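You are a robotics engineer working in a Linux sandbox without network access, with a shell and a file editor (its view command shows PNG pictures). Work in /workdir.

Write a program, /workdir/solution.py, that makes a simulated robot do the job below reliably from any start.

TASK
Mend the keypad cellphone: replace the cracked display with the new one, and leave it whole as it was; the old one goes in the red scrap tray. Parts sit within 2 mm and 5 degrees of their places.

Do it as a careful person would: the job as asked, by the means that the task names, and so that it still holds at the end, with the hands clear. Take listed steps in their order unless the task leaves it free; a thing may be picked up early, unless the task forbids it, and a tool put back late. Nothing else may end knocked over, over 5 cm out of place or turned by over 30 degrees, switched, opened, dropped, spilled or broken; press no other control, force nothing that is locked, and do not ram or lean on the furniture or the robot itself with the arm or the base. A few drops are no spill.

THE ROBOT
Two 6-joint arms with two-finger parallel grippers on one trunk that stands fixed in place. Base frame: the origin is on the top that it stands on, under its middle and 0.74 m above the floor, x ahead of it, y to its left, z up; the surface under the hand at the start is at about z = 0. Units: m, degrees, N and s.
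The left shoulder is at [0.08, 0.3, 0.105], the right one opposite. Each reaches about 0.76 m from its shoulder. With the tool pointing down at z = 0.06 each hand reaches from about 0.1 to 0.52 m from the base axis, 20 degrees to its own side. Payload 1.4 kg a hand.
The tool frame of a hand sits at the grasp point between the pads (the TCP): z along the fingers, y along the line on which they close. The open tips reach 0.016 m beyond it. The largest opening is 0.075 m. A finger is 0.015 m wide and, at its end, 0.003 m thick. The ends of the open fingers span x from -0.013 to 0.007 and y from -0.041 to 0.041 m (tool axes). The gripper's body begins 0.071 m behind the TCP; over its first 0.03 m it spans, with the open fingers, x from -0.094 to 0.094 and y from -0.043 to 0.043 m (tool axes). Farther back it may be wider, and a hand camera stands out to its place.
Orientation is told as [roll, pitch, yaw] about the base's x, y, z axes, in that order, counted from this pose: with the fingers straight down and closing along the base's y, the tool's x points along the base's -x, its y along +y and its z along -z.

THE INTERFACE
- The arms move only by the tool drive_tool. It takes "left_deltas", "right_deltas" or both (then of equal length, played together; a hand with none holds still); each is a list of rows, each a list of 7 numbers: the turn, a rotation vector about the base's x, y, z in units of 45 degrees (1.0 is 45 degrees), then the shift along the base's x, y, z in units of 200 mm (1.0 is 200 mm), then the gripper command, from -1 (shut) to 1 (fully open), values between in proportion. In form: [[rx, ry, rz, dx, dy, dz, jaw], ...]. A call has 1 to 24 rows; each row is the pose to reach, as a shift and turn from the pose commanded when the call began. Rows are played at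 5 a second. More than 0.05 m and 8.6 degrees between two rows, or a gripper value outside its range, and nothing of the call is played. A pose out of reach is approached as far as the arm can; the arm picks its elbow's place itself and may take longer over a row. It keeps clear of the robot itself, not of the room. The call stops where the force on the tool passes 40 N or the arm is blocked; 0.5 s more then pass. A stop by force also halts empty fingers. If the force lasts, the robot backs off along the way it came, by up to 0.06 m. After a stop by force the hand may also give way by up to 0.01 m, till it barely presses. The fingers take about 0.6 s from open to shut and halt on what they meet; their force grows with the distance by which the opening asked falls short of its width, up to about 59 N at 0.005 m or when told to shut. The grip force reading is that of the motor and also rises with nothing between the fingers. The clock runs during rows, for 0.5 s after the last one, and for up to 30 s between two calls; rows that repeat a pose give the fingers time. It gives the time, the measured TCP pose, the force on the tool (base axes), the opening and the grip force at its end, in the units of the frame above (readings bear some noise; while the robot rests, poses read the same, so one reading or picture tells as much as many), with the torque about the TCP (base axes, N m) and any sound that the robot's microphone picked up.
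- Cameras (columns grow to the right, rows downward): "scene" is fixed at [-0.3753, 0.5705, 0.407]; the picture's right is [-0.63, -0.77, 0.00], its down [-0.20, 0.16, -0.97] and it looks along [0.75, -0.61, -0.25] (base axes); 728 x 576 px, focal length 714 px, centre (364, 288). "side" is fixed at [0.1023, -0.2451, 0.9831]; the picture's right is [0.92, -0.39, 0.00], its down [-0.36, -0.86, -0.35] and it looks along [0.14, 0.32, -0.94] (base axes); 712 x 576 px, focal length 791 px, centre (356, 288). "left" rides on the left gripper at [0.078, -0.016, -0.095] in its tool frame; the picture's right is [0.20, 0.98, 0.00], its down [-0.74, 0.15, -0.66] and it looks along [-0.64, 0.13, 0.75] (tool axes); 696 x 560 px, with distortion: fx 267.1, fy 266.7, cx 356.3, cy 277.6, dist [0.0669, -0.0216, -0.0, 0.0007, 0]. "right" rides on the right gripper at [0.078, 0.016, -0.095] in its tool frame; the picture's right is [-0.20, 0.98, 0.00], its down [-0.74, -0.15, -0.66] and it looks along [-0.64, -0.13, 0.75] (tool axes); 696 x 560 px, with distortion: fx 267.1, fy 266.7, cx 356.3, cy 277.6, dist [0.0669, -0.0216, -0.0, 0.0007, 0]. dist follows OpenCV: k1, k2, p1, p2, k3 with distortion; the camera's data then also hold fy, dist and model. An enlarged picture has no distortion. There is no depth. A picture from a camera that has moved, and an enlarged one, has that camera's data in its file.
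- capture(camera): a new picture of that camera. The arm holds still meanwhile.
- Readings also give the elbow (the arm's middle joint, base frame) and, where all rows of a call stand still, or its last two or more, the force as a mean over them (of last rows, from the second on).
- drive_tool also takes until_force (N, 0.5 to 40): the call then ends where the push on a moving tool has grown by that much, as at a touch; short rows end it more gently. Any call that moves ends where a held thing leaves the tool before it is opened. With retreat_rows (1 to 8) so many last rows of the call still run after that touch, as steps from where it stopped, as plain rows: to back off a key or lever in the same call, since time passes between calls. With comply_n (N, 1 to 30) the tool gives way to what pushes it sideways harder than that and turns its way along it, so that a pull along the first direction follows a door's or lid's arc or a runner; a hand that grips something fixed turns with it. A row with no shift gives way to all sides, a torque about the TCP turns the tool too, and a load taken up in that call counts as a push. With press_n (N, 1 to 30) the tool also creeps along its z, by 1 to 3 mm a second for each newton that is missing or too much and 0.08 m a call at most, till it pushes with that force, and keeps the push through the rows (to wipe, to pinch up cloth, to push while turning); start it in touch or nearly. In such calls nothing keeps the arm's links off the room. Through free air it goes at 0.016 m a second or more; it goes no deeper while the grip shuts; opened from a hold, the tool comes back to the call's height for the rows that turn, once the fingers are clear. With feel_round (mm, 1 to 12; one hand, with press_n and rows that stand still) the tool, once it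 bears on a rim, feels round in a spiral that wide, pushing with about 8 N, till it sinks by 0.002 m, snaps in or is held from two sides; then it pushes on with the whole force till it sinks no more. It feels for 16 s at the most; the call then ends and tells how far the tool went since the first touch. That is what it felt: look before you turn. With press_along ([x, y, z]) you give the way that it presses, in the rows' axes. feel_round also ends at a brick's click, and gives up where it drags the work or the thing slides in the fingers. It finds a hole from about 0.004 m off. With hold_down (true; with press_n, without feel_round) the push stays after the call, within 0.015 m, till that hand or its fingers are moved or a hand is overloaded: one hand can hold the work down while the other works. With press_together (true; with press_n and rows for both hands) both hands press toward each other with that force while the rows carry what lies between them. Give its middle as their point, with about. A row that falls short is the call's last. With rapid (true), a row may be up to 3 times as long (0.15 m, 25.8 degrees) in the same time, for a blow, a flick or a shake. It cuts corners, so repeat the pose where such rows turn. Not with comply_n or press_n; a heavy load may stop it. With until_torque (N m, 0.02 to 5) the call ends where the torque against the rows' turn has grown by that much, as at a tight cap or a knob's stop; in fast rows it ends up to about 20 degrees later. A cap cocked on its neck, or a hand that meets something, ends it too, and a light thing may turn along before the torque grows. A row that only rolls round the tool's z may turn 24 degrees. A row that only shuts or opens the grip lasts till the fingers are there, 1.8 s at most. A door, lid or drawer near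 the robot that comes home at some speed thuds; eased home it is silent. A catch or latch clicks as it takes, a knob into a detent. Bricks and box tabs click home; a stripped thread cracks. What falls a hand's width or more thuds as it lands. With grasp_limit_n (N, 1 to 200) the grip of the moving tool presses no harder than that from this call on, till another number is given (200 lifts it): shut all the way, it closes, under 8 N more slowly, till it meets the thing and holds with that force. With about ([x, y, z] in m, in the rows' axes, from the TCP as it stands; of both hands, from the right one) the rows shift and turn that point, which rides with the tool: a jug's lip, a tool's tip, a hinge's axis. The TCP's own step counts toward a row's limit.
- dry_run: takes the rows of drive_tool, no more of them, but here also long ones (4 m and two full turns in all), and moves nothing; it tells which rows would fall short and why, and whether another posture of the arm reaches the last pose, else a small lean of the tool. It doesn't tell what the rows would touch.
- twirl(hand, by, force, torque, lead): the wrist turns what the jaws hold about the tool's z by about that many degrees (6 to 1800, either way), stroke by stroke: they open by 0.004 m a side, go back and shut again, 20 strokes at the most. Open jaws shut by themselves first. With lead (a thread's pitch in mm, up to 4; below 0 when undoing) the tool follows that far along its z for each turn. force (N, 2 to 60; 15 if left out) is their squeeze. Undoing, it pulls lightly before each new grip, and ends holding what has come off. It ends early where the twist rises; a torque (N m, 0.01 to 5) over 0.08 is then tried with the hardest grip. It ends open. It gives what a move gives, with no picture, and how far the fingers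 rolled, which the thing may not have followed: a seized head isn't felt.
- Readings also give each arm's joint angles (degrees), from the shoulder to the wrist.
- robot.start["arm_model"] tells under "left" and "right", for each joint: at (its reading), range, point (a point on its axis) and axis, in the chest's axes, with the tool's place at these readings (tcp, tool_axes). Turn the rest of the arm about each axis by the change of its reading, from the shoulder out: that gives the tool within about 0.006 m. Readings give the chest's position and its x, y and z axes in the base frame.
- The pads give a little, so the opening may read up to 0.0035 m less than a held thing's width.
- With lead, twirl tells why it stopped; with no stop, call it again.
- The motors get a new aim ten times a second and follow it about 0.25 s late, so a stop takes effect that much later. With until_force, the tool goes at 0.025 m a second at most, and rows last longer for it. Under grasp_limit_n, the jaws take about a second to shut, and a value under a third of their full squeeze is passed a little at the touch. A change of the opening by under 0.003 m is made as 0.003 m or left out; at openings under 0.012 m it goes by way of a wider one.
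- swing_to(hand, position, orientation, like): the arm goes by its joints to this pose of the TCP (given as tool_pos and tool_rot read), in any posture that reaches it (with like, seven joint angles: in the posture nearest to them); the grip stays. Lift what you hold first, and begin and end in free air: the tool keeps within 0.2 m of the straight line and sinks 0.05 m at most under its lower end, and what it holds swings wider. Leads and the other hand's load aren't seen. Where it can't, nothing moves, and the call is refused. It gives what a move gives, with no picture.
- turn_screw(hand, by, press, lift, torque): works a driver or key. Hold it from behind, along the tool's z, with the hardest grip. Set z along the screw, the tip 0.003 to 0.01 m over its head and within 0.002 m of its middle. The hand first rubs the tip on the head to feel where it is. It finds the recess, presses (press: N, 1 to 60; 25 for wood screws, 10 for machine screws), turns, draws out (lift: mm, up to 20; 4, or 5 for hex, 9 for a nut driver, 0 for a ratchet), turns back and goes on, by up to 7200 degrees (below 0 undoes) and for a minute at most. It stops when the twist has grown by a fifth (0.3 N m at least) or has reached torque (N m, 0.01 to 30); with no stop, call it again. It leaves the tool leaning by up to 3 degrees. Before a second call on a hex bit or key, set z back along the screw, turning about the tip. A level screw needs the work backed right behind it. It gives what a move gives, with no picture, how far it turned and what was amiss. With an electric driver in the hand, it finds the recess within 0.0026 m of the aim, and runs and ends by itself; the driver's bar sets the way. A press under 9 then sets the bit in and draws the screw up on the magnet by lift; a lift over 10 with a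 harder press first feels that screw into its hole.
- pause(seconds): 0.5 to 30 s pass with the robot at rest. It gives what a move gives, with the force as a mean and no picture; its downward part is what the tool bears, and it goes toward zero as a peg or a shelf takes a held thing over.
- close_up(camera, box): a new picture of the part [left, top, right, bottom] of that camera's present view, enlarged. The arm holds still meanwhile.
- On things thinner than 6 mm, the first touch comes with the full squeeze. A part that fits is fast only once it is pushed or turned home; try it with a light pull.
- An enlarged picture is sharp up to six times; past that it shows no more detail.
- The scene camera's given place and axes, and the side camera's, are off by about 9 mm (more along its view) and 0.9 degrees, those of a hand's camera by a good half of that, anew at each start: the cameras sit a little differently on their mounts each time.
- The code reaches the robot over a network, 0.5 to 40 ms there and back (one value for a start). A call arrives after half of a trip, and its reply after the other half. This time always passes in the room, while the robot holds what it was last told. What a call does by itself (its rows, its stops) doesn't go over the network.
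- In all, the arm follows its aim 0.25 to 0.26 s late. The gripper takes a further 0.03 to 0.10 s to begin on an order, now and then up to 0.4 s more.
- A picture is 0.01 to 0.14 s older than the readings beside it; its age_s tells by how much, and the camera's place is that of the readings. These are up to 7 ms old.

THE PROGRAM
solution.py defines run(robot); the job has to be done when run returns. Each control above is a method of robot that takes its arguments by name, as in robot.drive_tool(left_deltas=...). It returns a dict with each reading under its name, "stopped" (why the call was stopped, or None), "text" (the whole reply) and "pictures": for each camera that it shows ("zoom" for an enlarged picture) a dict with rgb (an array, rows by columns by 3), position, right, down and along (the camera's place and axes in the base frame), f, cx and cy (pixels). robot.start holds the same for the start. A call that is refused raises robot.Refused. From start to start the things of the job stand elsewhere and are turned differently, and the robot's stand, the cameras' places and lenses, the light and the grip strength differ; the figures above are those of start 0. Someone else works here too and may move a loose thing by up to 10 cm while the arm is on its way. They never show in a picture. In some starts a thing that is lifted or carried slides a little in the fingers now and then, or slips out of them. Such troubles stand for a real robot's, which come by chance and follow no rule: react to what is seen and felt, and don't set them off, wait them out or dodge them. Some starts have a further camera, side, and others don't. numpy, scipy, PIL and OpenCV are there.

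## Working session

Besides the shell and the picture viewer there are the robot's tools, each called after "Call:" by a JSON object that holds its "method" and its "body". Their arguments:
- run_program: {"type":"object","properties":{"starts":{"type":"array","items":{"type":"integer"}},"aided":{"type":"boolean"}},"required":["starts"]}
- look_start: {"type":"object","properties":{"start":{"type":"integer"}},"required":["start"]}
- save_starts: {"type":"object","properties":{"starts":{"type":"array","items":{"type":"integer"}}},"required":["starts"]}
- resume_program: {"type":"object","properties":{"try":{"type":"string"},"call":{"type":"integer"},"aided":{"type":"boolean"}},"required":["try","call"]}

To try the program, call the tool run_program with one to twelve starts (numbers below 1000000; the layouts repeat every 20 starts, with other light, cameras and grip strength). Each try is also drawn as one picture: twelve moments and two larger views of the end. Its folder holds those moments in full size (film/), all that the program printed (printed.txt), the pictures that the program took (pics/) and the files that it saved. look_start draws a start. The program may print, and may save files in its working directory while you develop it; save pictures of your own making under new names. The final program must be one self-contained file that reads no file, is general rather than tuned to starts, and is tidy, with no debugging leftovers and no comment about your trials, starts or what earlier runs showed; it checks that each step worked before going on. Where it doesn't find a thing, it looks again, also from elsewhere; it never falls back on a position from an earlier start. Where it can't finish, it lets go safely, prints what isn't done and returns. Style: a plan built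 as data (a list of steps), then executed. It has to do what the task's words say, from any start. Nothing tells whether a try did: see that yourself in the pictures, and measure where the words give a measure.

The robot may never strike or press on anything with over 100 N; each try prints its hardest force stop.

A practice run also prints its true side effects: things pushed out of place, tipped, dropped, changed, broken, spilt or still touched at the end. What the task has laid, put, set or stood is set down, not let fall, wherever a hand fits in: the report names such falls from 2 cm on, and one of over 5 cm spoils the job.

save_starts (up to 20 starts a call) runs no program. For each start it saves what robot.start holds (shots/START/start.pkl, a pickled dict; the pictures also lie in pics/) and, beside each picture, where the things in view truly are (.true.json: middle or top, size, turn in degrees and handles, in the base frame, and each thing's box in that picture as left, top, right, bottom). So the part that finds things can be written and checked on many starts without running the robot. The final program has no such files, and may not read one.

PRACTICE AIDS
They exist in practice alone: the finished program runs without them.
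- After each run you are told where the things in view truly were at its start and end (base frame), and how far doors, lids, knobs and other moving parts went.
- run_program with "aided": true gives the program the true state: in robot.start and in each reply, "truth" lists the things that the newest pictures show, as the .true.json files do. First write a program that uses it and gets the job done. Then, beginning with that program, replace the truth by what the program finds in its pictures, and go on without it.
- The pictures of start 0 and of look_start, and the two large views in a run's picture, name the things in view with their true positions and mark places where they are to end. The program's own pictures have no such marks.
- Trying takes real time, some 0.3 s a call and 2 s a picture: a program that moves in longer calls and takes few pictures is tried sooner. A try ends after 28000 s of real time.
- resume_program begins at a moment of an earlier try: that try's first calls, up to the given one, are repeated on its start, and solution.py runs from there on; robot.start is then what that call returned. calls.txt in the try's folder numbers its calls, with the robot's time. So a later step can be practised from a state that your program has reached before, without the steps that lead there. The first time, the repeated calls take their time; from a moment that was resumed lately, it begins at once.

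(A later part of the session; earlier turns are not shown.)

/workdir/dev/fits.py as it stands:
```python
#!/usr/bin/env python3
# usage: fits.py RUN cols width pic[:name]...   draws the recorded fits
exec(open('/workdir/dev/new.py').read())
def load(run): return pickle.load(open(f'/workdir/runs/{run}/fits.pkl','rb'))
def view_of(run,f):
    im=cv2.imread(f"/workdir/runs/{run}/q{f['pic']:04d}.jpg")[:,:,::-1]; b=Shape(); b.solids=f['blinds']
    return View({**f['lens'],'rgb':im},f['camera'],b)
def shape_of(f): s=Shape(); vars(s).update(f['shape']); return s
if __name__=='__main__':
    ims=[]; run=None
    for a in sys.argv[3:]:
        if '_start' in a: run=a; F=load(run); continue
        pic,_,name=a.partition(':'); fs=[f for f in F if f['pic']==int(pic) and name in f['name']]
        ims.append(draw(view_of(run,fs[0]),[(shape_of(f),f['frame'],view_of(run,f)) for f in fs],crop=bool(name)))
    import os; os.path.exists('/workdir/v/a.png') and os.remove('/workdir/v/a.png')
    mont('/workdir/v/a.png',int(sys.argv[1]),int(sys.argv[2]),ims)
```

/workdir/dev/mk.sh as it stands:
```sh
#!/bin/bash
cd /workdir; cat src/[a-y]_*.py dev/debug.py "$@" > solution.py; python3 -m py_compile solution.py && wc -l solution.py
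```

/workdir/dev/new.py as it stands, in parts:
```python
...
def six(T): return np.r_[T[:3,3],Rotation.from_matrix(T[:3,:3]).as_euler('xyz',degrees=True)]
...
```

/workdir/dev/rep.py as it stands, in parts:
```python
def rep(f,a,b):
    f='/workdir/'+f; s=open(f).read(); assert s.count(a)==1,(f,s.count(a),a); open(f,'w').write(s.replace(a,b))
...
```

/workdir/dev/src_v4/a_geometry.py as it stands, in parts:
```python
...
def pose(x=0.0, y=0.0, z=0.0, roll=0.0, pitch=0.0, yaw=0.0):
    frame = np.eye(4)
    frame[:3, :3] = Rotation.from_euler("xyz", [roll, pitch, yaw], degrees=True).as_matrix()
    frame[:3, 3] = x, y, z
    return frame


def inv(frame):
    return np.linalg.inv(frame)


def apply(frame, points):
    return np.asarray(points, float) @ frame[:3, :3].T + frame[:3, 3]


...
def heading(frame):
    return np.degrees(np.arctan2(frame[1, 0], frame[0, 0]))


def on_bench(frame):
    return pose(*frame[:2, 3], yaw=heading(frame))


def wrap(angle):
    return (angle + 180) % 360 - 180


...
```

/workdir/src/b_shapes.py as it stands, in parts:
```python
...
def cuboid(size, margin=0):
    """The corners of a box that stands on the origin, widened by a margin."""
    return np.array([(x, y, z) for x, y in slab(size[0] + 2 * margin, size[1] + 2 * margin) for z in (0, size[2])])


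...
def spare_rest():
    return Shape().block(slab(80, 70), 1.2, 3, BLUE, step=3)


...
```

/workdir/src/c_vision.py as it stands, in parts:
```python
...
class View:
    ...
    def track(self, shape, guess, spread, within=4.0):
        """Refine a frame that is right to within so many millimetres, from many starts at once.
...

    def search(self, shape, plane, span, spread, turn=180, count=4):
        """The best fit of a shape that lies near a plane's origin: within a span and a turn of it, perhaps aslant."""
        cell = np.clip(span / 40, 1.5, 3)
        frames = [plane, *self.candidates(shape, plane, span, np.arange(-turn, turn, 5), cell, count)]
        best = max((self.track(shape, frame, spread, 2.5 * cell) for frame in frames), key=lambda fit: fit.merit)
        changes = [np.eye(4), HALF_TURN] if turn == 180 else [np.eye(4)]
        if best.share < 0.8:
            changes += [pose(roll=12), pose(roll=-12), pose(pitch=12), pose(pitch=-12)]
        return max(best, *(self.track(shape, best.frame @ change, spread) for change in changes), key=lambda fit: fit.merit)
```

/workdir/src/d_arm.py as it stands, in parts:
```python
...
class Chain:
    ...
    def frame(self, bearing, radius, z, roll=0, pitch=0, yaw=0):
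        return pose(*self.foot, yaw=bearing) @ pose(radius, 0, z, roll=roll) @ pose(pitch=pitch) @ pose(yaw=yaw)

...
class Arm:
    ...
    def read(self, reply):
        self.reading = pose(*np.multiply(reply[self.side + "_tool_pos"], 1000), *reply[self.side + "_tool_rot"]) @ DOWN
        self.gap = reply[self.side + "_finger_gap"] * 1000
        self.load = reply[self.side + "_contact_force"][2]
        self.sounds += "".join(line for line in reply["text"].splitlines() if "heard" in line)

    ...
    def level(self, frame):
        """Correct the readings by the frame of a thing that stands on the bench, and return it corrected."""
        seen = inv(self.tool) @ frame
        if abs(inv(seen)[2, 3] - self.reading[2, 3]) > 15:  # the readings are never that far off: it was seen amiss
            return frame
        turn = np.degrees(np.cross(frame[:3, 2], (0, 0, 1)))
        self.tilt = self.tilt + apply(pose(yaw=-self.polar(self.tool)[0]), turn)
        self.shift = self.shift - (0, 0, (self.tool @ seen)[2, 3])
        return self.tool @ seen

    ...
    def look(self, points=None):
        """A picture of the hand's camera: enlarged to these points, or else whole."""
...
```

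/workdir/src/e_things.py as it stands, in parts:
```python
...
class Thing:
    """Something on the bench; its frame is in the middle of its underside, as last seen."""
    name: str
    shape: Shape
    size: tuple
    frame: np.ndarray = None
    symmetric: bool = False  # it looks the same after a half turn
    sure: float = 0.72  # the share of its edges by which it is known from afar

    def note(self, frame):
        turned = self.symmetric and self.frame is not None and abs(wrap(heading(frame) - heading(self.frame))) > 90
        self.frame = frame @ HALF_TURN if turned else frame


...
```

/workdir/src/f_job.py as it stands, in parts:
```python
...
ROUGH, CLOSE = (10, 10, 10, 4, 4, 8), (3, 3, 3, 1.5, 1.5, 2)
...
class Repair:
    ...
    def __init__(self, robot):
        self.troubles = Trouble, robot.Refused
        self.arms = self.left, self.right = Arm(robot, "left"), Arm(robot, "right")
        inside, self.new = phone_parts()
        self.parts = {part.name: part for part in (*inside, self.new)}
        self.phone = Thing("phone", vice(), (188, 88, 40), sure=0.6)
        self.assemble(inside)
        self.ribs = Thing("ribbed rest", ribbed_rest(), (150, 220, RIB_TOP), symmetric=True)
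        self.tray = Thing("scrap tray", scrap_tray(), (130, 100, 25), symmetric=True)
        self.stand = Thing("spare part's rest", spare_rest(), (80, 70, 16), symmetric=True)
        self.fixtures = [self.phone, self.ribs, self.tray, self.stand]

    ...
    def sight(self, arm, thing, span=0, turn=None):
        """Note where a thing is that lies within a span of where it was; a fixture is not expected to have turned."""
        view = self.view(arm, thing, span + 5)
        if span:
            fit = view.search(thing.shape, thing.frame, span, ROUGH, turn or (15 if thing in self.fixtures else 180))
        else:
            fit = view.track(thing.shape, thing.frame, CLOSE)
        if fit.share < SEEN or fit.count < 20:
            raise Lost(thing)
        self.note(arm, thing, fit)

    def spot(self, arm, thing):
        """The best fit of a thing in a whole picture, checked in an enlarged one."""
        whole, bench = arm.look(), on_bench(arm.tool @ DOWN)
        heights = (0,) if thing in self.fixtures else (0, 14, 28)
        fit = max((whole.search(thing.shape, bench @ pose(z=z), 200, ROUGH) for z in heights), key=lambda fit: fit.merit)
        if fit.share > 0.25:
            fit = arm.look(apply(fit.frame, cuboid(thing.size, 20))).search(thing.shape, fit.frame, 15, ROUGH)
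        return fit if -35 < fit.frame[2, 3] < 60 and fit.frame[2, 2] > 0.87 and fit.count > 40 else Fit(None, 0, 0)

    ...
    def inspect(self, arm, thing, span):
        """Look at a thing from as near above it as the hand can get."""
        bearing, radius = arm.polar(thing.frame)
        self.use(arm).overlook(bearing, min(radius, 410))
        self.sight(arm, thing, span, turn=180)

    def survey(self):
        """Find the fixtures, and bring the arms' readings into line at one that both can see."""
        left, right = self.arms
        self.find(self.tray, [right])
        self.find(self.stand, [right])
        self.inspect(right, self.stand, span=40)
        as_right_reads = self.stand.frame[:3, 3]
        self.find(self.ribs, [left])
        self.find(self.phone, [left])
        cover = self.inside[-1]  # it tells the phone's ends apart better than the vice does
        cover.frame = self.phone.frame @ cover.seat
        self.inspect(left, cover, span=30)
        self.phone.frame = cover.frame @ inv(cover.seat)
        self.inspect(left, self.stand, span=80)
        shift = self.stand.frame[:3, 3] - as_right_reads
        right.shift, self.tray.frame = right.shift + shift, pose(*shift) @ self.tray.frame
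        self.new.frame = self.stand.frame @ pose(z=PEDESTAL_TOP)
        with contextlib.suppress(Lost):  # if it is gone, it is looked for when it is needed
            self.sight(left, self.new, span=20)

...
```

```bash
cd /workdir && awk '$1>=18 && $1<=36' runs/025_start46/log.txt | grep -v "truth" | cut -c1-190; for s in 41 61; do grep "spare part's rest [01]" runs/025_start$s/log.txt | cut -c1-150; done
```

```text
  18    r 8x[-78.53 85.07 3.00 0.38 -0.33 25.30]  T [215.80 -83.20 133.17 5.06 1.61 114.36] F [2.8, 2.8, 1.1] gap 75.0  
  19   search q19 spare part's rest 0.91/82 moved [204.94 -82.94 -21.04 3.25 -3.21 -142.77] at [206.80 137.71 -21.04 3.25 -3.21 -28.40] 0.3s
  20   search q20 spare part's rest 0.82/82 moved [1.93 -2.38 2.26 0.18 0.12 -0.12] at [207.21 134.64 -18.82 3.43 -3.08 -28.52] 0.2s
  20 -- inspect right spare part's rest t=22.5
  21    r 11x[-24.28 171.47 -0.70 1.56 -0.94 17.00]  T [191.90 102.50 133.07 1.25 -0.84 131.34] F [-0.2, 2.3, -0.1] gap 75.0  
  22   search q22 spare part's rest 0.74/100 moved [-1.79 -18.42 -7.23 3.25 -3.00 -177.42] at [197.46 119.50 -27.22 -0.04 0.23 154.23] 0.2s
  22 -- find ribbed rest  t=25.9
  23    r 24x[149.79 -420.01 -0.55 -2.94 3.67 -74.94]  T [340.60 -330.50 134.07 7.08 3.66 57.87] F [3.9, 0.6, 1.6] gap 75.0  
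  24    r 7x[-15.69 -29.48 -0.05 0.02 0.37 -6.43]  T [324.70 -359.10 133.37 7.29 3.75 51.58] F [3.5, 0.1, 1.5] gap 75.0  
  25    l 5x[3.97 -24.27 0.80 0.26 -0.18 -5.10]  T [328.30 323.50 130.10 0.20 -0.40 -54.90] F [3.2, -0.3, 1.0] gap 75.0  
  26   search q26 ribbed rest 0.97/224 moved [-29.18 60.54 0.93 4.31 -0.71 -35.95] at [361.06 382.18 0.93 4.31 -0.71 -90.85] 0.4s
  27   search q27 ribbed rest 0.99/228 moved [0.01 0.03 0.10 -0.02 -0.02 0.01] at [361.08 382.18 1.03 4.29 -0.73 -90.85] 0.4s
  27 -- find phone  t=35.1
  28    l 5x[0.77 -0.07 -0.10 0.21 0.39 -0.10]  T [329.00 323.50 130.93 -2.76 2.90 -55.17] F [-1.8, 0.3, 0.0] gap 75.0  
  29   search q29 phone 0.61/347 moved [141.29 -76.02 9.10 -2.05 -0.48 -36.49] at [347.29 164.10 9.10 -2.05 -0.48 -91.66] 1.8s
  30   search q30 phone 0.73/324 moved [3.02 6.23 -8.24 3.19 2.14 1.82] at [353.13 160.84 0.67 1.12 1.71 -89.91] 1.2s
  30 -- inspect left back cover t=37.6
  31    l 11x[21.84 -166.47 -0.70 0.09 0.35 -31.07]  T [351.40 157.40 127.79 -4.65 2.35 -86.00] F [-3.2, 2.1, -1.5] gap 75.0  
  32   search q32 back cover 0.98/162 moved [7.70 -3.32 -3.43 -2.93 -1.08 -0.75] at [347.53 149.32 27.77 -2.93 -1.08 -90.60] 0.3s
  32 -- inspect left spare part's rest t=43.5
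  33    l 11x[-153.94 -37.90 -2.70 0.05 0.30 -26.81]  T [197.50 119.70 123.69 -5.38 2.58 -113.43] F [1.7, -1.9, 2.0] gap 75.0  
  34   search q34 spare part's rest 1.00/100 moved [30.35 -32.77 21.80 2.44 1.86 88.76] at [210.46 76.82 -5.32 2.21 1.82 62.99] 0.2s
  35   search q35 new display 1.00/138 moved [0.48 0.26 1.04 0.14 0.18 -179.94] at [216.64 78.73 13.04 0.13 0.18 -117.11] 0.2s
  35 == put_aside back cover  t=46.6
  35 -- take_out back cover t=46.6
  35 -- grasp left back cover phone t=46.6
  36    l 11x[151.01 29.97 -48.68 -5.20 0.80 22.54]  T [346.90 151.30 79.98 -2.63 -0.36 -90.49] F [-3.1, 1.7, -2.0] gap 55.0  
  13   search q13 spare part's rest 0.12/17 moved [198.98 111.90 -0.03 0.00 0.01 -152.50] at [312.23 -48.50 -0.03 0.00 0.01 -87.11] 0.2s
  15   search q15 spare part's rest 1.00/61 moved [183.89 175.27 -3.27 3.39 -4.33 -120.34] at [120.39 19.03 -3.27 3.39 -4.33 -30.45] 0.2s
  16   search q16 spare part's rest 0.98/63 moved [-0.84 -0.19 -1.24 -0.97 0.80 0.37] at [119.69 19.30 -4.58 2.39 -3.55 -30.03] 0.3s
  18   search q18 spare part's rest 1.00/100 moved [10.05 8.76 -7.94 -1.73 -3.78 -87.82] at [123.37 21.12 -7.94 -1.73 -3.77 -117.74] 0.2s
  30   search q30 spare part's rest 1.00/100 moved [10.63 8.16 0.82 0.27 -0.68 -3.70] at [132.89 13.51 0.83 0.27 -0.69 -121.46] 0.3s
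   9   search q9 spare part's rest 0.14/28 moved [187.57 99.06 -6.97 1.14 -0.34 25.22] at [317.45 -65.27 -6.97 1.14 -0.34 90.42] 0.3s
  11   search q11 spare part's rest 1.00/58 moved [179.21 160.25 -3.27 3.76 -7.33 -121.63] at [130.29 12.01 -3.27 3.76 -7.33 -31.13] 0.2s
  12   search q12 spare part's rest 0.98/59 moved [-2.57 0.62 -2.34 -0.57 0.75 0.40] at [128.76 13.83 -5.88 3.13 -6.61 -30.68] 0.2s
  14   search q14 spare part's rest 1.00/100 moved [-3.05 16.99 11.25 -6.77 -0.58 -87.32] at [133.30 30.16 5.85 -0.02 2.21 -117.72] 0.2s
  26   search q26 spare part's rest 1.00/100 moved [9.81 6.11 -0.69 -0.32 -0.33 -3.82] at [131.93 14.31 -0.69 -0.32 -0.33 -121.54] 0.2s
```

```bash
cd /workdir && python3 - <<'E'
exec(open('dev/rep.py').read())
rep('src/d_arm.py','''it was seen amiss
            return frame''','''it was seen amiss
            return on_bench(frame)''')
rep('src/e_things.py','''    symmetric: bool = False  # it looks the same after a half turn
''','''    turn: float = 180  # how far it can be turned either way before it looks the same again
''')
rep('src/e_things.py','''self.symmetric and self.frame is not None and abs(wrap(heading(frame) - heading(self.frame))) > 90''','''self.frame is not None and abs(wrap(heading(frame) - heading(self.frame))) > self.turn''')
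s=open('src/f_job.py').read().replace('symmetric=True','turn=90'); open('src/f_job.py','w').write(s)
rep('src/f_job.py','''(80, 70, 16), turn=90)''','''(80, 70, 16), turn=90, sure=0.8)''')
rep('src/f_job.py','''turn or (15 if thing in self.fixtures else 180))''','''turn or (15 if thing in self.fixtures else thing.turn))''')
rep('src/f_job.py','''self.sight(arm, thing, span, turn=180)''','''self.sight(arm, thing, span, thing.turn)''')
rep('src/f_job.py','''        fit = max((whole.search(thing.shape, bench @ pose(z=z), 200, ROUGH) for z in heights), key=lambda fit: fit.merit)
        if fit.share > 0.25:
            fit = arm.look(apply(fit.frame, cuboid(thing.size, 20))).search(thing.shape, fit.frame, 15, ROUGH)
''','''        fit = max((whole.search(thing.shape, bench @ pose(z=z), 200, ROUGH, thing.turn) for z in heights),
                  key=lambda fit: fit.merit)
        if fit.share > 0.25:
            fit = arm.look(apply(fit.frame, cuboid(thing.size, 20))).search(thing.shape, fit.frame, 15, ROUGH, thing.turn)
''')
rep('src/f_job.py','''        shift = self.stand.frame[:3, 3] - as_right_reads
''','''        shift = (self.stand.frame[:3, 3] - as_right_reads) * (1, 1, 0)
''')
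rep('src/c_vision.py','''def search(self, shape, plane, span, spread, turn=180, count=4):''','''def search(self, shape, plane, span, spread, turn, count=4):''')
E
grep -n "symmetric" src/*; export OMP_NUM_THREADS=1 OPENBLAS_NUM_THREADS=1 && cat > /tmp/t3.py <<'E'
import sys; sys.argv=['x']
exec(open('/workdir/dev/fits.py').read().split("if __name__")[0])
sh=spare_rest(); n=0
for d in sorted(glob.glob('/workdir/runs/02[345]_start*')):
    run=d.split('/')[-1]; out=[]
    for f in load(run):
        if 'spare' not in f['name'] or f['args'][0] not in (40,80): continue
        v=view_of(run,f); g=f['guess']
        for plane in (on_bench(g), on_bench(g)@pose(5,5,12,4,-3,90), on_bench(g)@pose(5,-5,-12,-4,-3,90)):
            t=v.search(sh,plane,f['args'][0],ROUGH,90); out.append(round(t.share,2))
    print(run[4:] if min(out)>0.95 else (run,out),end=' ')
E
python3 /tmp/t3.py
```

```text
start28 start33 start35 start39 start48 ('023_start54', [np.float64(1.0), np.float64(1.0), np.float64(0.73), np.float64(1.0), np.float64(1.0), np.float64(1.0)]) start40 start41 start42 start43 start44 start45 ('024_start46', [np.float64(1.0), np.float64(1.0), np.float64(0.73), np.float64(1.0), np.float64(1.0), np.float64(1.0)]) start47 start49 start50 start51 start52 start41 start46 start53 start55 start56 start57 start58 start59 start60 start61 start62 ('025_start74', [np.float64(1.0), np.float64(1.0), np.float64(0.75), np.float64(1.0), np.float64(1.0), np.float64(1.0)]) 
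```

```bash
cd /workdir && dev/mk.sh && rm -rf runs/00* runs/01[0-7]*/pics && du -sh runs
```

```text
1310 solution.py
6.0G	runs
```

Call:
{"method": "run_program", "body": {"starts": [46,63,64,65,66,67,68,69,70,71,72,73], "aided": true}}

```text
start 46: the program ran to its end; ended at 585 s after 394 calls; force stops 0; side effects: none; picture: runs/026_start46/film.png
truly, at the start (base frame, m): new display middle [0.227, 0.094, 0.014], turned -116.0 degrees; grey chassis middle [0.355, 0.16, 0.031], turned -90.0 degrees; red back cover middle [0.355, 0.16, 0.035], turned -90.0 degrees; scrap top [0.415, -0.07, 0.004], turned -90.0 degrees; ribbed parts rest middle [0.35, 0.385, 0.006], turned -90.0 degrees; red scrap tray middle [0.415, -0.07, 0.013], turned -90.0 degrees; leaflet middle [0.625, 0.124, 0.133], turned -104.0 degrees; spare part rest middle [0.227, 0.094, 0.006], turned -116.0 degrees
truly, at the end (base frame, m): new display middle [0.355, 0.142, 0.025], turned -90.0 degrees; grey chassis middle [0.355, 0.16, 0.031], turned -90.0 degrees; red back cover middle [0.355, 0.16, 0.035], turned -90.0 degrees; cracked display middle [0.416, -0.069, 0.006], turned 90.0 degrees; scrap top [0.415, -0.07, 0.004], turned -90.0 degrees; ribbed parts rest middle [0.35, 0.385, 0.006], turned -90.0 degrees; spare part rest middle [0.227, 0.094, 0.006], turned -116.0 degrees; red scrap tray middle [0.415, -0.07, 0.013], turned -90.0 degrees; leaflet middle [0.625, 0.124, 0.133], turned -104.0 degrees
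The new display is in, the phone is whole again, and the cracked display lies in the scrap tray.
calls 394 t 584.8 cpu 54

start 63: the program ran to its end; ended at 532 s after 363 calls; force stops 0; side effects: none; picture: runs/026_start63/film.png
truly, at the start (base frame, m): new display middle [0.175, 0.039, 0.014], turned -109.0 degrees; grey chassis middle [0.355, 0.16, 0.031], turned -90.0 degrees; red back cover middle [0.355, 0.16, 0.035], turned -90.0 degrees; scrap top [0.415, -0.07, 0.004], turned -90.0 degrees; ribbed parts rest middle [0.35, 0.385, 0.006], turned -90.0 degrees; red scrap tray middle [0.415, -0.07, 0.013], turned -90.0 degrees; leaflet middle [0.627, 0.099, 0.133], turned -101.0 degrees; spare part rest middle [0.175, 0.039, 0.006], turned -109.0 degrees
truly, at the end (base frame, m): new display middle [0.355, 0.142, 0.025], turned -90.0 degrees; grey chassis middle [0.355, 0.16, 0.031], turned -90.0 degrees; red back cover middle [0.355, 0.16, 0.035], turned -90.0 degrees; cracked display middle [0.413, -0.07, 0.006], turned -90.0 degrees; scrap top [0.411, -0.07, 0.004], turned -90.0 degrees; ribbed parts rest middle [0.35, 0.385, 0.006], turned -90.0 degrees; red scrap tray middle [0.411, -0.07, 0.013], turned -90.0 degrees; spare part rest middle [0.175, 0.039, 0.006], turned -109.0 degrees; leaflet middle [0.627, 0.099, 0.133], turned -101.0 degrees
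The new display is in, the phone is whole again, and the cracked display lies in the scrap tray.
calls 363 t 531.7 cpu 50

start 64: the program ran to its end; ended at 513 s after 338 calls; force stops 0; side effects: none; picture: runs/026_start64/film.png
truly, at the start (base frame, m): new display middle [0.124, 0.001, 0.014], turned -91.0 degrees; grey chassis middle [0.255, 0.11, 0.031], turned -90.0 degrees; red back cover middle [0.255, 0.11, 0.035], turned -90.0 degrees; scrap top [0.315, -0.12, 0.004], turned -90.0 degrees; leaflet middle [0.543, 0.197, 0.133], turned -92.0 degrees; ribbed parts rest middle [0.25, 0.335, 0.006], turned -90.0 degrees; red scrap tray middle [0.315, -0.12, 0.013], turned -90.0 degrees; spare part rest middle [0.124, 0.001, 0.006], turned -91.0 degrees
truly, at the end (base frame, m): new display middle [0.255, 0.092, 0.025], turned -90.0 degrees; grey chassis middle [0.255, 0.11, 0.031], turned -90.0 degrees; red back cover middle [0.255, 0.11, 0.035], turned -90.0 degrees; cracked display middle [0.317, -0.12, 0.006], turned -90.0 degrees; scrap top [0.315, -0.12, 0.004], turned -90.0 degrees; ribbed parts rest middle [0.25, 0.335, 0.006], turned -90.0 degrees; leaflet middle [0.543, 0.197, 0.133], turned -92.0 degrees; red scrap tray middle [0.315, -0.12, 0.013], turned -90.0 degrees; spare part rest middle [0.124, 0.001, 0.006], turned -91.0 degrees
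The new display is in, the phone is whole again, and the cracked display lies in the scrap tray.
calls 338 t 513.2 cpu 48

start 65: the program ran to its end; ended at 614 s after 404 calls; force stops 0; side effects: none; picture: runs/026_start65/film.png
truly, at the start (base frame, m): new display middle [0.183, -0.111, 0.014], turned -90.0 degrees; grey chassis middle [0.355, 0.01, 0.031], turned -90.0 degrees; red back cover middle [0.355, 0.01, 0.035], turned -90.0 degrees; scrap top [0.415, -0.22, 0.004], turned -90.0 degrees; ribbed parts rest middle [0.35, 0.235, 0.006], turned -90.0 degrees; red scrap tray middle [0.415, -0.22, 0.013], turned -90.0 degrees; spare part rest middle [0.183, -0.111, 0.006], turned -90.0 degrees; leaflet middle [0.594, 0.021, 0.133], turned -95.0 degrees
truly, at the end (base frame, m): new display middle [0.355, -0.008, 0.025], turned -90.0 degrees; grey chassis middle [0.355, 0.01, 0.031], turned -90.0 degrees; red back cover middle [0.355, 0.01, 0.035], turned -90.0 degrees; cracked display middle [0.417, -0.221, 0.006], turned 89.0 degrees; scrap top [0.415, -0.22, 0.004], turned -90.0 degrees; ribbed parts rest middle [0.35, 0.235, 0.006], turned -90.0 degrees; red scrap tray middle [0.415, -0.22, 0.013], turned -90.0 degrees; spare part rest middle [0.183, -0.111, 0.006], turned -90.0 degrees; leaflet middle [0.594, 0.021, 0.133], turned -95.0 degrees
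The new display is in, the phone is whole again, and the cracked display lies in the scrap tray.
calls 404 t 614.0 cpu 56

start 66: the program ran to its end; ended at 543 s after 367 calls; force stops 0; side effects: none; picture: runs/026_start66/film.png
truly, at the start (base frame, m): new display middle [0.227, 0.094, 0.014], turned -116.0 degrees; grey chassis middle [0.355, 0.16, 0.031], turned -90.0 degrees; red back cover middle [0.355, 0.16, 0.035], turned -90.0 degrees; scrap top [0.415, -0.07, 0.004], turned -90.0 degrees; ribbed parts rest middle [0.35, 0.385, 0.006], turned -90.0 degrees; red scrap tray middle [0.415, -0.07, 0.013], turned -90.0 degrees; leaflet middle [0.625, 0.124, 0.133], turned -104.0 degrees; spare part rest middle [0.227, 0.094, 0.006], turned -116.0 degrees
truly, at the end (base frame, m): new display middle [0.355, 0.142, 0.025], turned -90.0 degrees; grey chassis middle [0.355, 0.16, 0.031], turned -90.0 degrees; red back cover middle [0.355, 0.16, 0.035], turned -90.0 degrees; cracked display middle [0.416, -0.067, 0.006], turned 90.0 degrees; scrap top [0.415, -0.07, 0.004], turned -90.0 degrees; ribbed parts rest middle [0.35, 0.385, 0.006], turned -90.0 degrees; spare part rest middle [0.227, 0.094, 0.006], turned -116.0 degrees; red scrap tray middle [0.415, -0.07, 0.013], turned -90.0 degrees; leaflet middle [0.625, 0.124, 0.133], turned -104.0 degrees
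The new display is in, the phone is whole again, and the cracked display lies in the scrap tray.
calls 367 t 543.1 cpu 49

start 67: the program ran to its end; ended at 620 s after 400 calls; force stops 0; side effects: none; picture: runs/026_start67/film.png
truly, at the start (base frame, m): new display middle [0.203, -0.103, 0.014], turned -60.0 degrees; grey chassis middle [0.355, 0.06, 0.031], turned -90.0 degrees; red back cover middle [0.355, 0.06, 0.035], turned -90.0 degrees; scrap top [0.415, -0.17, 0.004], turned -90.0 degrees; ribbed parts rest middle [0.35, 0.285, 0.006], turned -90.0 degrees; red scrap tray middle [0.415, -0.17, 0.013], turned -90.0 degrees; spare part rest middle [0.203, -0.103, 0.006], turned -60.0 degrees; leaflet middle [0.648, 0.113, 0.133], turned -92.0 degrees
truly, at the end (base frame, m): new display middle [0.355, 0.042, 0.025], turned -90.0 degrees; long green board middle [0.356, 0.06, 0.029], turned -90.0 degrees; white battery middle [0.355, 0.058, 0.034], turned -90.0 degrees; grey chassis middle [0.355, 0.06, 0.031], turned -90.0 degrees; red back cover middle [0.355, 0.06, 0.035], turned -90.0 degrees; cracked display middle [0.416, -0.17, 0.006], turned 90.0 degrees; scrap top [0.415, -0.17, 0.004], turned -90.0 degrees; ribbed parts rest middle [0.35, 0.285, 0.006], turned -90.0 degrees; red scrap tray middle [0.415, -0.17, 0.013], turned -90.0 degrees; spare part rest middle [0.203, -0.103, 0.006], turned -60.0 degrees; leaflet middle [0.648, 0.113, 0.133], turned -92.0 degrees
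170 discard cracked display !! the cracked display is not where it was
The new display is in, the phone is whole again, and the cracked display lies in the scrap tray.
calls 400 t 619.9 cpu 64

start 68: the program ran to its end; ended at 539 s after 360 calls; force stops 0; side effects: none; picture: runs/026_start68/film.png
truly, at the start (base frame, m): new display middle [0.204, -0.001, 0.014], turned -81.0 degrees; grey chassis middle [0.305, 0.11, 0.031], turned -90.0 degrees; red back cover middle [0.305, 0.11, 0.035], turned -90.0 degrees; scrap top [0.365, -0.12, 0.004], turned -90.0 degrees; ribbed parts rest middle [0.3, 0.335, 0.006], turned -90.0 degrees; red scrap tray middle [0.365, -0.12, 0.013], turned -90.0 degrees; leaflet middle [0.584, 0.02, 0.133], turned -77.0 degrees; spare part rest middle [0.204, -0.001, 0.006], turned -81.0 degrees
truly, at the end (base frame, m): new display middle [0.305, 0.092, 0.025], turned -90.0 degrees; grey chassis middle [0.305, 0.11, 0.031], turned -91.0 degrees; red back cover middle [0.305, 0.11, 0.035], turned -90.0 degrees; cracked display middle [0.365, -0.119, 0.006], turned -90.0 degrees; scrap top [0.365, -0.12, 0.004], turned -90.0 degrees; ribbed parts rest middle [0.3, 0.335, 0.006], turned -90.0 degrees; red scrap tray middle [0.365, -0.12, 0.013], turned -90.0 degrees; spare part rest middle [0.204, -0.001, 0.006], turned -81.0 degrees; leaflet middle [0.584, 0.02, 0.133], turned -77.0 degrees
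The new display is in, the phone is whole again, and the cracked display lies in the scrap tray.
calls 360 t 538.7 cpu 51

start 69: the program ran to its end; ended at 582 s after 370 calls; force stops 0; side effects: none; picture: runs/026_start69/film.png
truly, at the start (base frame, m): new display middle [0.191, 0.083, 0.014], turned -65.0 degrees; grey chassis middle [0.355, 0.21, 0.031], turned -90.0 degrees; red back cover middle [0.355, 0.21, 0.035], turned -90.0 degrees; scrap top [0.415, -0.02, 0.004], turned -90.0 degrees; ribbed parts rest middle [0.35, 0.435, 0.006], turned -90.0 degrees; leaflet middle [0.641, 0.19, 0.133], turned -87.0 degrees; red scrap tray middle [0.415, -0.02, 0.013], turned -90.0 degrees; spare part rest middle [0.191, 0.083, 0.006], turned -65.0 degrees
truly, at the end (base frame, m): new display middle [0.355, 0.192, 0.025], turned -90.0 degrees; grey chassis middle [0.355, 0.21, 0.031], turned -90.0 degrees; red back cover middle [0.355, 0.21, 0.035], turned -90.0 degrees; cracked display middle [0.417, -0.016, 0.006], turned -89.0 degrees; scrap top [0.415, -0.02, 0.004], turned -90.0 degrees; ribbed parts rest middle [0.35, 0.435, 0.006], turned -90.0 degrees; spare part rest middle [0.191, 0.083, 0.006], turned -65.0 degrees; leaflet middle [0.641, 0.19, 0.133], turned -87.0 degrees; red scrap tray middle [0.415, -0.02, 0.013], turned -90.0 degrees
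The new display is in, the phone is whole again, and the cracked display lies in the scrap tray.
calls 370 t 581.9 cpu 51

start 70: the program ran to its end; ended at 554 s after 359 calls; force stops 0; side effects: none; picture: runs/026_start70/film.png
truly, at the start (base frame, m): new display middle [0.184, -0.141, 0.014], turned -119.0 degrees; grey chassis middle [0.305, 0.06, 0.031], turned -90.0 degrees; red back cover middle [0.305, 0.06, 0.035], turned -90.0 degrees; scrap top [0.365, -0.17, 0.004], turned -90.0 degrees; ribbed parts rest middle [0.3, 0.285, 0.006], turned -90.0 degrees; red scrap tray middle [0.365, -0.17, 0.013], turned -90.0 degrees; leaflet middle [0.558, 0.136, 0.133], turned -91.0 degrees; spare part rest middle [0.184, -0.141, 0.006], turned -119.0 degrees
truly, at the end (base frame, m): new display middle [0.305, 0.042, 0.025], turned -90.0 degrees; grey chassis middle [0.305, 0.06, 0.031], turned -90.0 degrees; red back cover middle [0.305, 0.06, 0.035], turned -90.0 degrees; cracked display middle [0.372, -0.171, 0.006], turned 90.0 degrees; scrap top [0.37, -0.17, 0.004], turned -90.0 degrees; ribbed parts rest middle [0.3, 0.285, 0.006], turned -90.0 degrees; red scrap tray middle [0.37, -0.17, 0.013], turned -90.0 degrees; spare part rest middle [0.184, -0.141, 0.006], turned -119.0 degrees; leaflet middle [0.558, 0.136, 0.133], turned -91.0 degrees
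The new display is in, the phone is whole again, and the cracked display lies in the scrap tray.
calls 359 t 554.0 cpu 51

start 71: the program ran to its end; ended at 647 s after 428 calls; force stops 0; side effects: none; picture: runs/026_start71/film.png
truly, at the start (base frame, m): new display middle [0.285, -0.15, 0.014], turned -76.0 degrees; grey chassis middle [0.355, 0.01, 0.031], turned -90.0 degrees; red back cover middle [0.355, 0.01, 0.035], turned -90.0 degrees; scrap top [0.415, -0.22, 0.004], turned -90.0 degrees; red scrap tray middle [0.415, -0.22, 0.013], turned -90.0 degrees; ribbed parts rest middle [0.35, 0.235, 0.006], turned -90.0 degrees; spare part rest middle [0.285, -0.15, 0.006], turned -76.0 degrees; leaflet middle [0.606, 0.131, 0.133], turned -98.0 degrees
truly, at the end (base frame, m): new display middle [0.355, -0.008, 0.025], turned -90.0 degrees; long green board middle [0.355, 0.01, 0.029], turned -90.0 degrees; white battery middle [0.355, 0.008, 0.034], turned -91.0 degrees; grey chassis middle [0.355, 0.01, 0.031], turned -90.0 degrees; red back cover middle [0.355, 0.01, 0.035], turned -90.0 degrees; cracked display middle [0.418, -0.219, 0.006], turned 89.0 degrees; scrap top [0.415, -0.22, 0.004], turned -90.0 degrees; ribbed parts rest middle [0.35, 0.235, 0.006], turned -90.0 degrees; red scrap tray middle [0.415, -0.22, 0.013], turned -90.0 degrees; spare part rest middle [0.285, -0.15, 0.006], turned -76.0 degrees; leaflet middle [0.606, 0.131, 0.133], turned -98.0 degrees
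139 put_aside board  !! the board was not between the fingers
The new display is in, the phone is whole again, and the cracked display lies in the scrap tray.
calls 428 t 646.7 cpu 60

start 72: the program ran to its end; ended at 57 s after 57 calls; force stops 0; side effects: none; picture: runs/026_start72/film.png
truly, at the start (base frame, m): new display middle [0.134, -0.021, 0.014], turned -54.0 degrees; grey chassis middle [0.255, 0.06, 0.031], turned -90.0 degrees; red back cover middle [0.255, 0.06, 0.035], turned -90.0 degrees; scrap top [0.315, -0.17, 0.004], turned -90.0 degrees; red scrap tray middle [0.315, -0.17, 0.013], turned -90.0 degrees; ribbed parts rest middle [0.25, 0.285, 0.006], turned -90.0 degrees; leaflet middle [0.488, 0.045, 0.133], turned -92.0 degrees; spare part rest middle [0.134, -0.021, 0.006], turned -54.0 degrees
truly, at the end (base frame, m): new display middle [0.134, -0.021, 0.014], turned -54.0 degrees; grey chassis middle [0.255, 0.06, 0.031], turned -90.0 degrees; red back cover middle [0.255, 0.06, 0.035], turned -90.0 degrees; scrap top [0.315, -0.17, 0.004], turned -90.0 degrees; ribbed parts rest middle [0.25, 0.285, 0.006], turned -90.0 degrees; red scrap tray middle [0.315, -0.17, 0.013], turned -90.0 degrees; leaflet middle [0.488, 0.045, 0.133], turned -92.0 degrees; spare part rest middle [0.134, -0.021, 0.006], turned -54.0 degrees
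8 calibrate  !! the right camera does not show the fingers clearly
16 calibrate  !! the right camera does not show the fingers clearly
24 calibrate  !! the right camera does not show the fingers clearly
32 calibrate  !! the right camera does not show the fingers clearly
40 calibrate  !! the right camera does not show the fingers clearly
48 calibrate  !! the right camera does not show the fingers clearly
56 calibrate  !! the right camera does not show the fingers clearly
Stopped: the right camera does not show the fingers clearly. Not done: calibrate, survey, put_aside back cover, put_aside battery, put_aside chassis, put_aside board, discard cracked display, put_in new display, put_in board, put_in chassis, put_in battery, put_in back cover, withdraw
calls 57 t 57.3 cpu 2

start 73: the program ran to its end; ended at 524 s after 345 calls; force stops 0; side effects: none; picture: runs/026_start73/film.png
truly, at the start (base frame, m): new display middle [0.136, 0.044, 0.014], turned -101.0 degrees; grey chassis middle [0.255, 0.11, 0.031], turned -90.0 degrees; red back cover middle [0.255, 0.11, 0.035], turned -90.0 degrees; scrap top [0.315, -0.12, 0.004], turned -90.0 degrees; leaflet middle [0.545, 0.2, 0.133], turned -92.0 degrees; ribbed parts rest middle [0.25, 0.335, 0.006], turned -90.0 degrees; red scrap tray middle [0.315, -0.12, 0.013], turned -90.0 degrees; spare part rest middle [0.136, 0.044, 0.006], turned -101.0 degrees
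truly, at the end (base frame, m): new display middle [0.255, 0.092, 0.025], turned -90.0 degrees; grey chassis middle [0.255, 0.11, 0.031], turned -90.0 degrees; red back cover middle [0.255, 0.11, 0.035], turned -90.0 degrees; cracked display middle [0.316, -0.12, 0.006], turned -90.0 degrees; scrap top [0.315, -0.12, 0.004], turned -90.0 degrees; ribbed parts rest middle [0.25, 0.335, 0.006], turned -90.0 degrees; red scrap tray middle [0.315, -0.12, 0.013], turned -90.0 degrees; leaflet middle [0.545, 0.2, 0.133], turned -92.0 degrees; spare part rest middle [0.136, 0.044, 0.006], turned -101.0 degrees
The new display is in, the phone is whole again, and the cracked display lies in the scrap tray.
calls 345 t 524.3 cpu 49
```

```bash
cd /workdir && export OMP_NUM_THREADS=1 OPENBLAS_NUM_THREADS=1 && head -12 runs/026_start72/log.txt | cut -c1-170; python3 dev/digest.py 026; python3 dev/fits.py 2 800 026_start72 2 4 6 8; for d in runs/02[3-6]*; do head -8 $d/log.txt | grep "track q" | awk '{printf "%s ", $5}'; done
```

```text
   0 == calibrate  t=0
   1    l 6x[-69.60 3.80 -0.30 0.50 0.40 -0.50]  T [329.40 298.90 129.40 -0.50 0.30 0.40] F [4.0, -0.6, 1.5] gap 75.0  
   2   track q2 shape96 0.99/84 moved [-3.18 4.18 -0.12 0.26 0.14 -0.35] at [332.55 303.10 129.47 -179.24 -0.44 -179.26] 0.0s
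   3    r 6x[-70.00 -3.10 -0.70 -0.30 0.50 0.40]  T [329.30 -298.70 129.20 0.20 0.50 -0.40] F [3.4, 0.0, 1.7] gap 75.0  
   4   track q4 shape96 0.32/84 moved [14.49 2.32 -9.71 0.13 -0.04 -0.13] at [314.91 -296.31 139.05 179.93 -0.46 179.73] 0.0s
   5    r 6x[-47.14 58.23 0.80 -0.14 -0.52 15.40]  T [283.10 -241.20 131.00 0.20 0.00 14.90] F [2.1, 0.9, 1.2] gap 75.0  
   6   track q6 shape96 0.30/84 moved [14.07 2.33 -10.09 0.04 0.00 -0.02] at [268.92 -242.60 141.10 179.84 -0.00 -165.08] 0.0s
   7    r 8x[-29.91 -110.56 -1.00 -0.20 0.00 -29.90]  T [254.10 -352.00 130.50 -0.20 -0.40 -14.20] F [2.7, 0.0, 1.7] gap 75.0  
   8   track q8 shape96 0.35/84 moved [14.55 2.31 -9.58 0.15 -0.02 -0.15] at [240.50 -346.14 139.97 -179.65 0.42 165.95] 0.0s
   8 !! Trouble('the right camera does not show the fingers clearly')
   8 truth new display [134.0, -21.0, 14.0] -54.0 0; grey chassis [255.0, 60.0, 31.0] -90.0 0; red back cover [255.0, 60.0, 35.0] -90.0 0; ribbed parts rest [250.0, 285.0
   8 == recover  t=7.8
46 tilt 5 grasp 4 2 4 1 4 4 3 2 3 4 4 | guide 6+0 5+1 4+1 2+1 8+1 | seat 0.4/-0.1 0.6/0.1 0.2/-0.1 0.1/0.4 0.1/0.0 | low ribb63 |
63 tilt 1 grasp 3 3 3 1 2 2 2 2 2 3 3 | guide 2+1 2+1 2+1 5+1 8+1 | seat 0.4/0.1 0.5/0.2 0.1/-0.1 0.2/0.4 0.2/0.3 | low |
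64 tilt 1 grasp 2 2 3 1 2 3 3 1 2 2 3 | guide 3+0 3+1 2+1 3+1 3+1 | seat 0.5/-0.1 0.4/-0.3 0.1/-0.3 0.6/0.4 0.0/-0.2 | low ribb67 |
65 tilt 4 grasp 10 2 4 1 3 4 4 2 3 3 3 | guide 6+1 3+1 6+1 5+2 5+1 | seat 0.1/-0.1 0.6/-0.0 0.1/-0.1 0.1/0.2 0.0/0.2 | low |
66 tilt 5 grasp 4 2 3 1 2 5 2 2 2 6 3 | guide 5+0 1+1 2+1 5+1 3+1 | seat 0.5/-0.0 0.5/0.1 0.1/-0.1 0.1/0.4 0.2/0.2 | low ribb67 |
67 tilt 2 grasp 2 5 4 2 3 0 4 4 1 3 4 4 | guide 3+1 9+1 2+1 2+1 3+1 | seat 0.4/-0.3 0.5/-0.1 0.1/-0.6 0.4/-0.4 0.2/-0.7 | low crac4 | 170:cracked display is not where it was
68 tilt 4 grasp 5 2 2 2 3 3 5 2 4 3 3 | guide 2+1 2+1 1+1 8+1 2+1 | seat 0.4/0.1 0.5/-0.2 0.1/-0.2 0.0/0.2 0.1/-0.0 | low |
69 tilt 1 grasp 2 2 2 1 4 3 2 1 4 3 2 | guide 3+1 3+1 2+1 4+1 6+1 | seat 0.4/-0.1 0.7/-0.4 0.1/-0.2 0.0/0.2 0.1/-0.1 | low |
70 tilt 1 grasp 2 2 2 1 4 3 4 2 3 4 3 | guide 5+1 3+1 2+1 4+1 2+1 | seat 0.3/0.0 0.7/0.1 0.1/-0.1 0.4/0.4 0.1/0.1 | low |
71 tilt 2 grasp 3 4 10 2 1 4 3 7 2 3 3 2 | guide 5+0 7+1 6+2 4+1 4+1 | seat 0.4/-0.0 0.5/0.1 0.1/-0.0 0.3/0.2 0.3/0.2 | low | 139:board was not between the fingers
72  grasp | guide | seat | low | new display unseen board unseen chassis unseen battery unseen back cover unseen 8:right camera does not show the fingers clearly 16:right camera does not show the fingers clearly 24:right camera does not show the fingers clearly 32:right camera does not show the fingers clearly 40:right camera does not show the fingers clearly 48:right camera does not show the fingers clearly 56:right camera does not show the fingers clearly
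73 tilt 2 grasp 2 2 2 2 2 5 3 1 2 2 3 | guide 4+1 1+1 2+1 2+1 2+1 | seat 0.2/0.2 0.5/0.1 0.1/0.2 0.4/0.5 0.2/0.1 | low |
0.98/84 1.00/84 1.00/84 1.00/84 1.00/84 1.00/84 1.00/84 0.98/84 0.98/84 1.00/84 1.00/84 1.00/84 0.99/84 1.00/84 1.00/84 1.00/84 1.00/84 0.98/84 1.00/84 1.00/84 1.00/84 1.00/84 1.00/84 0.94/84 1.00/84 1.00/84 1.00/84 0.98/84 0.98/84 1.00/84 1.00/84 1.00/84 0.99/84 0.94/84 1.00/84 1.00/84 1.00/84 1.00/84 1.00/84 1.00/84 1.00/84 1.00/84 1.00/84 1.00/84 1.00/84 1.00/84 1.00/84 0.96/84 0.99/84 0.92/84 1.00/84 1.00/84 0.99/84 1.00/84 1.00/84 1.00/84 0.98/84 0.93/84 1.00/84 0.99/84 1.00/84 1.00/84 1.00/84 1.00/84 1.00/84 1.00/84 0.99/84 0.94/84 1.00/84 1.00/84 1.00/84 0.98/84 1.00/84 1.00/84 0.98/84 1.00/84 1.00/84 1.00/84 0.99/84 0.93/84 0.99/84 0.32/84 0.30/84 1.00/84 1.00/84 
```

View /workdir/v/a.png

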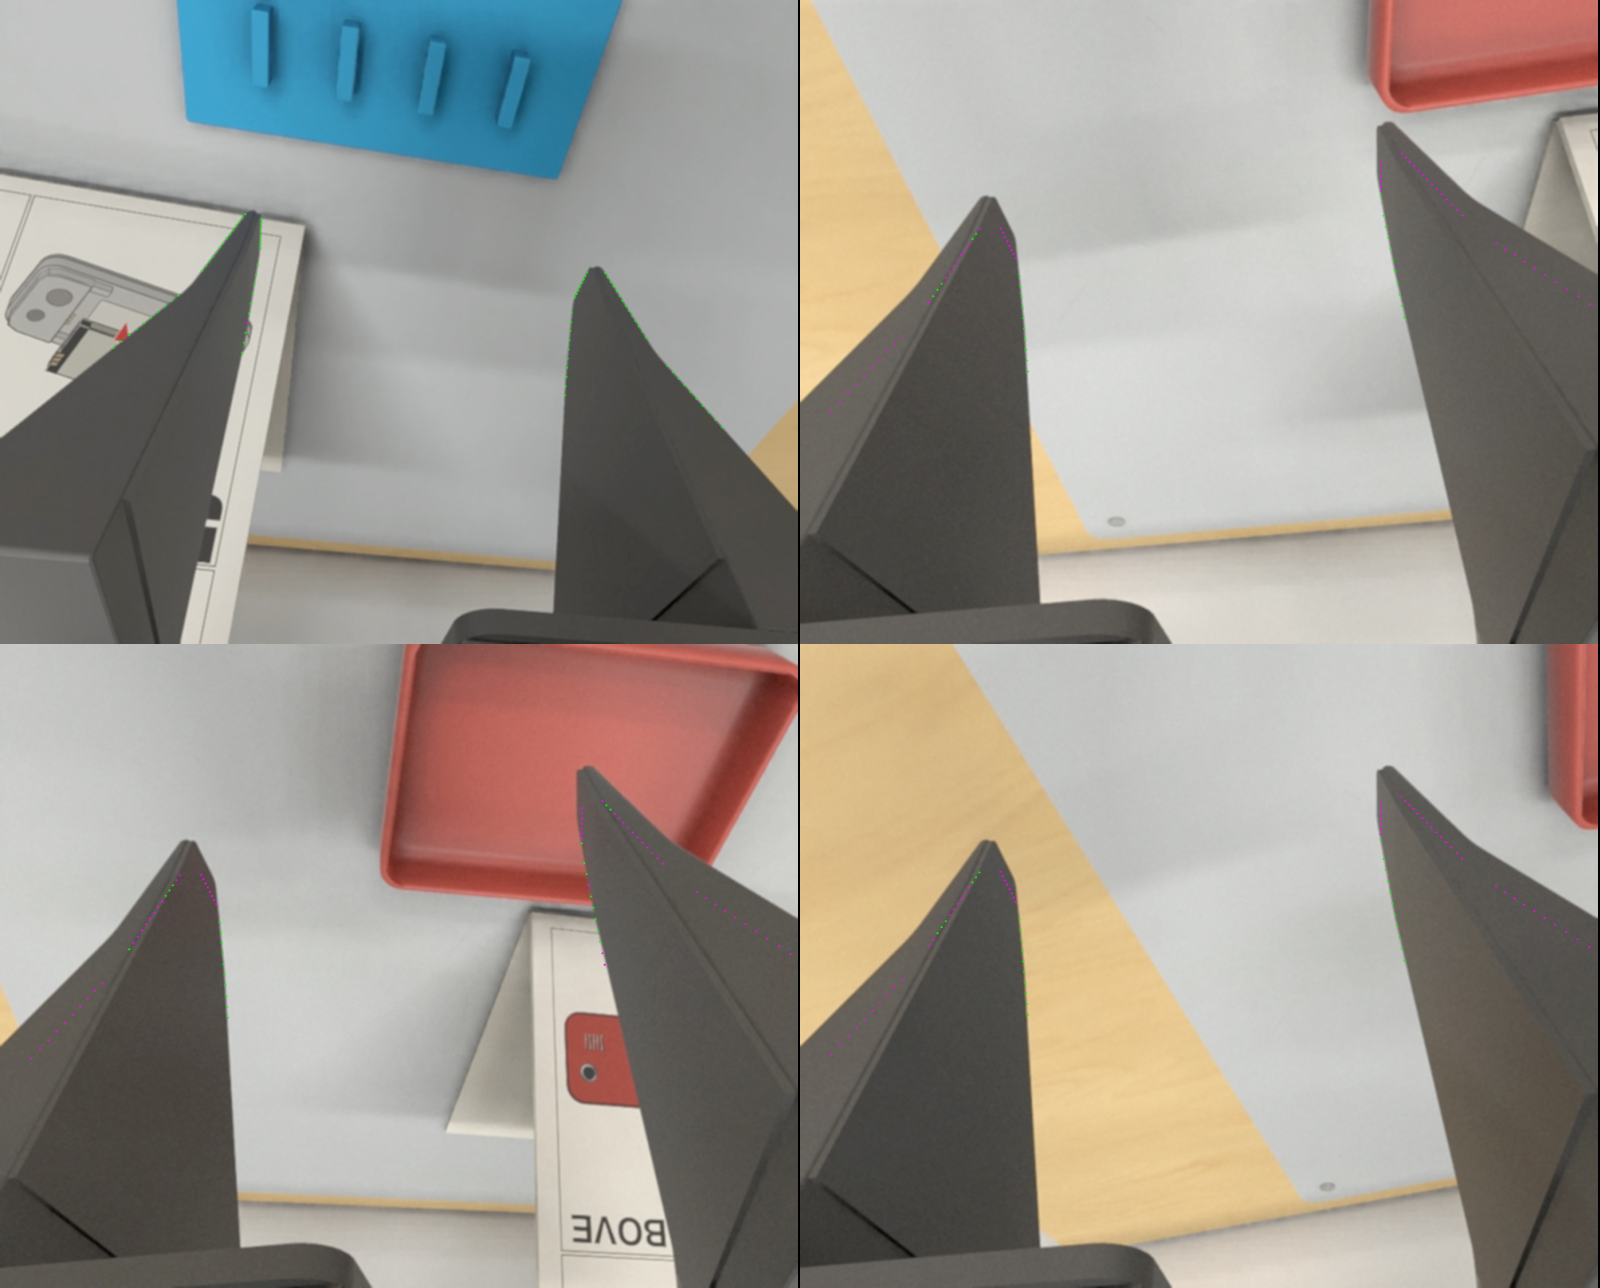

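```bash
cd /workdir && export OMP_NUM_THREADS=1 OPENBLAS_NUM_THREADS=1 && cat > /tmp/t4.py <<'E'
import sys; sys.argv=['x']
exec(open('/workdir/dev/fits.py').read().split("if __name__")[0])
S=(6,6,6,.4,.4,.4)
f=load('026_start72')[1]; v=view_of('026_start72',f); sh=shape_of(f)
for s in itertools.product((-8,0,8),repeat=3):
    t=v.track(sh,f['guess']@pose(*s),S,9); print(s,round(t.share,2),six(inv(f['guess'])@t.frame)[:3],end=' | ')
M=[]; seen=set()
for d in sorted(glob.glob('/workdir/runs/02[0-6]_start*')):
    run=d.split('/')[-1]
    if run.split('start')[1] in seen or not glob.glob(d+'/fits.pkl'): continue
    seen.add(run.split('start')[1])
    for f in load(run)[:2]:
        if f['name']=='shape96' and f['share']>.8: M.append(six(inv(f['guess'])@f['frame']))
M=np.array(M); print('\n',len(M),M.mean(0),M.std(0),abs(M).max(0))
E
python3 /tmp/t4.py
```

```text
(-8, -8, -8) 0.14 [ 0.08 -4.99 -0.73] | (-8, -8, 0) 0.14 [-2.59 -7.24  4.27] | (-8, -8, 8) 0.3 [ 0.79 -9.94 18.42] | (-8, 0, -8) 0.21 [  9.98   2.39 -15.06] | (-8, 0, 0) 0.15 [ 4.06 -5.21  4.95] | (-8, 0, 8) 0.17 [ 1.34 -7.6  10.18] | (-8, 8, -8) 0.12 [-1.85  5.87 -2.62] | (-8, 8, 0) 0.17 [-1.49  7.18  8.39] | (-8, 8, 8) 0.18 [-2.54  8.   13.82] | (0, -8, -8) 0.33 [ 13.25   2.33 -11.25] | (0, -8, 0) 0.21 [ 7.57 -3.91  4.41] | (0, -8, 8) 0.38 [13.22 -2.2   3.37] | (0, 0, -8) 0.35 [14.35  2.33 -9.84] | (0, 0, 0) 0.33 [14.49  2.32 -9.69] | (0, 0, 8) 0.19 [ 5.3  -5.95  8.95] | (0, 8, -8) 0.32 [ 14.13   2.34 -10.08] | (0, 8, 0) 0.36 [10.88  5.26  7.18] | (0, 8, 8) 0.52 [14.22  4.05  2.36] | (8, -8, -8) 1.0 [18.07  2.28 -5.84] | (8, -8, 0) 1.0 [18.07  2.28 -5.84] | (8, -8, 8) 0.5 [17.28  1.32 -3.65] | (8, 0, -8) 1.0 [18.07  2.28 -5.84] | (8, 0, 0) 1.0 [18.07  2.28 -5.83] | (8, 0, 8) 1.0 [18.07  2.28 -5.83] | (8, 8, -8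) 0.33 [14.6   2.33 -9.58] | (8, 8, 0) 1.0 [18.07  2.28 -5.83] | (8, 8, 8) 1.0 [18.07  2.28 -5.83] | 
 93 [ 0.13  0.05 -0.31 -0.    0.19  0.01] [4.88 2.71 5.18 0.32 0.34 0.24] [12.59  7.   11.94  0.98  1.11  0.63]
```

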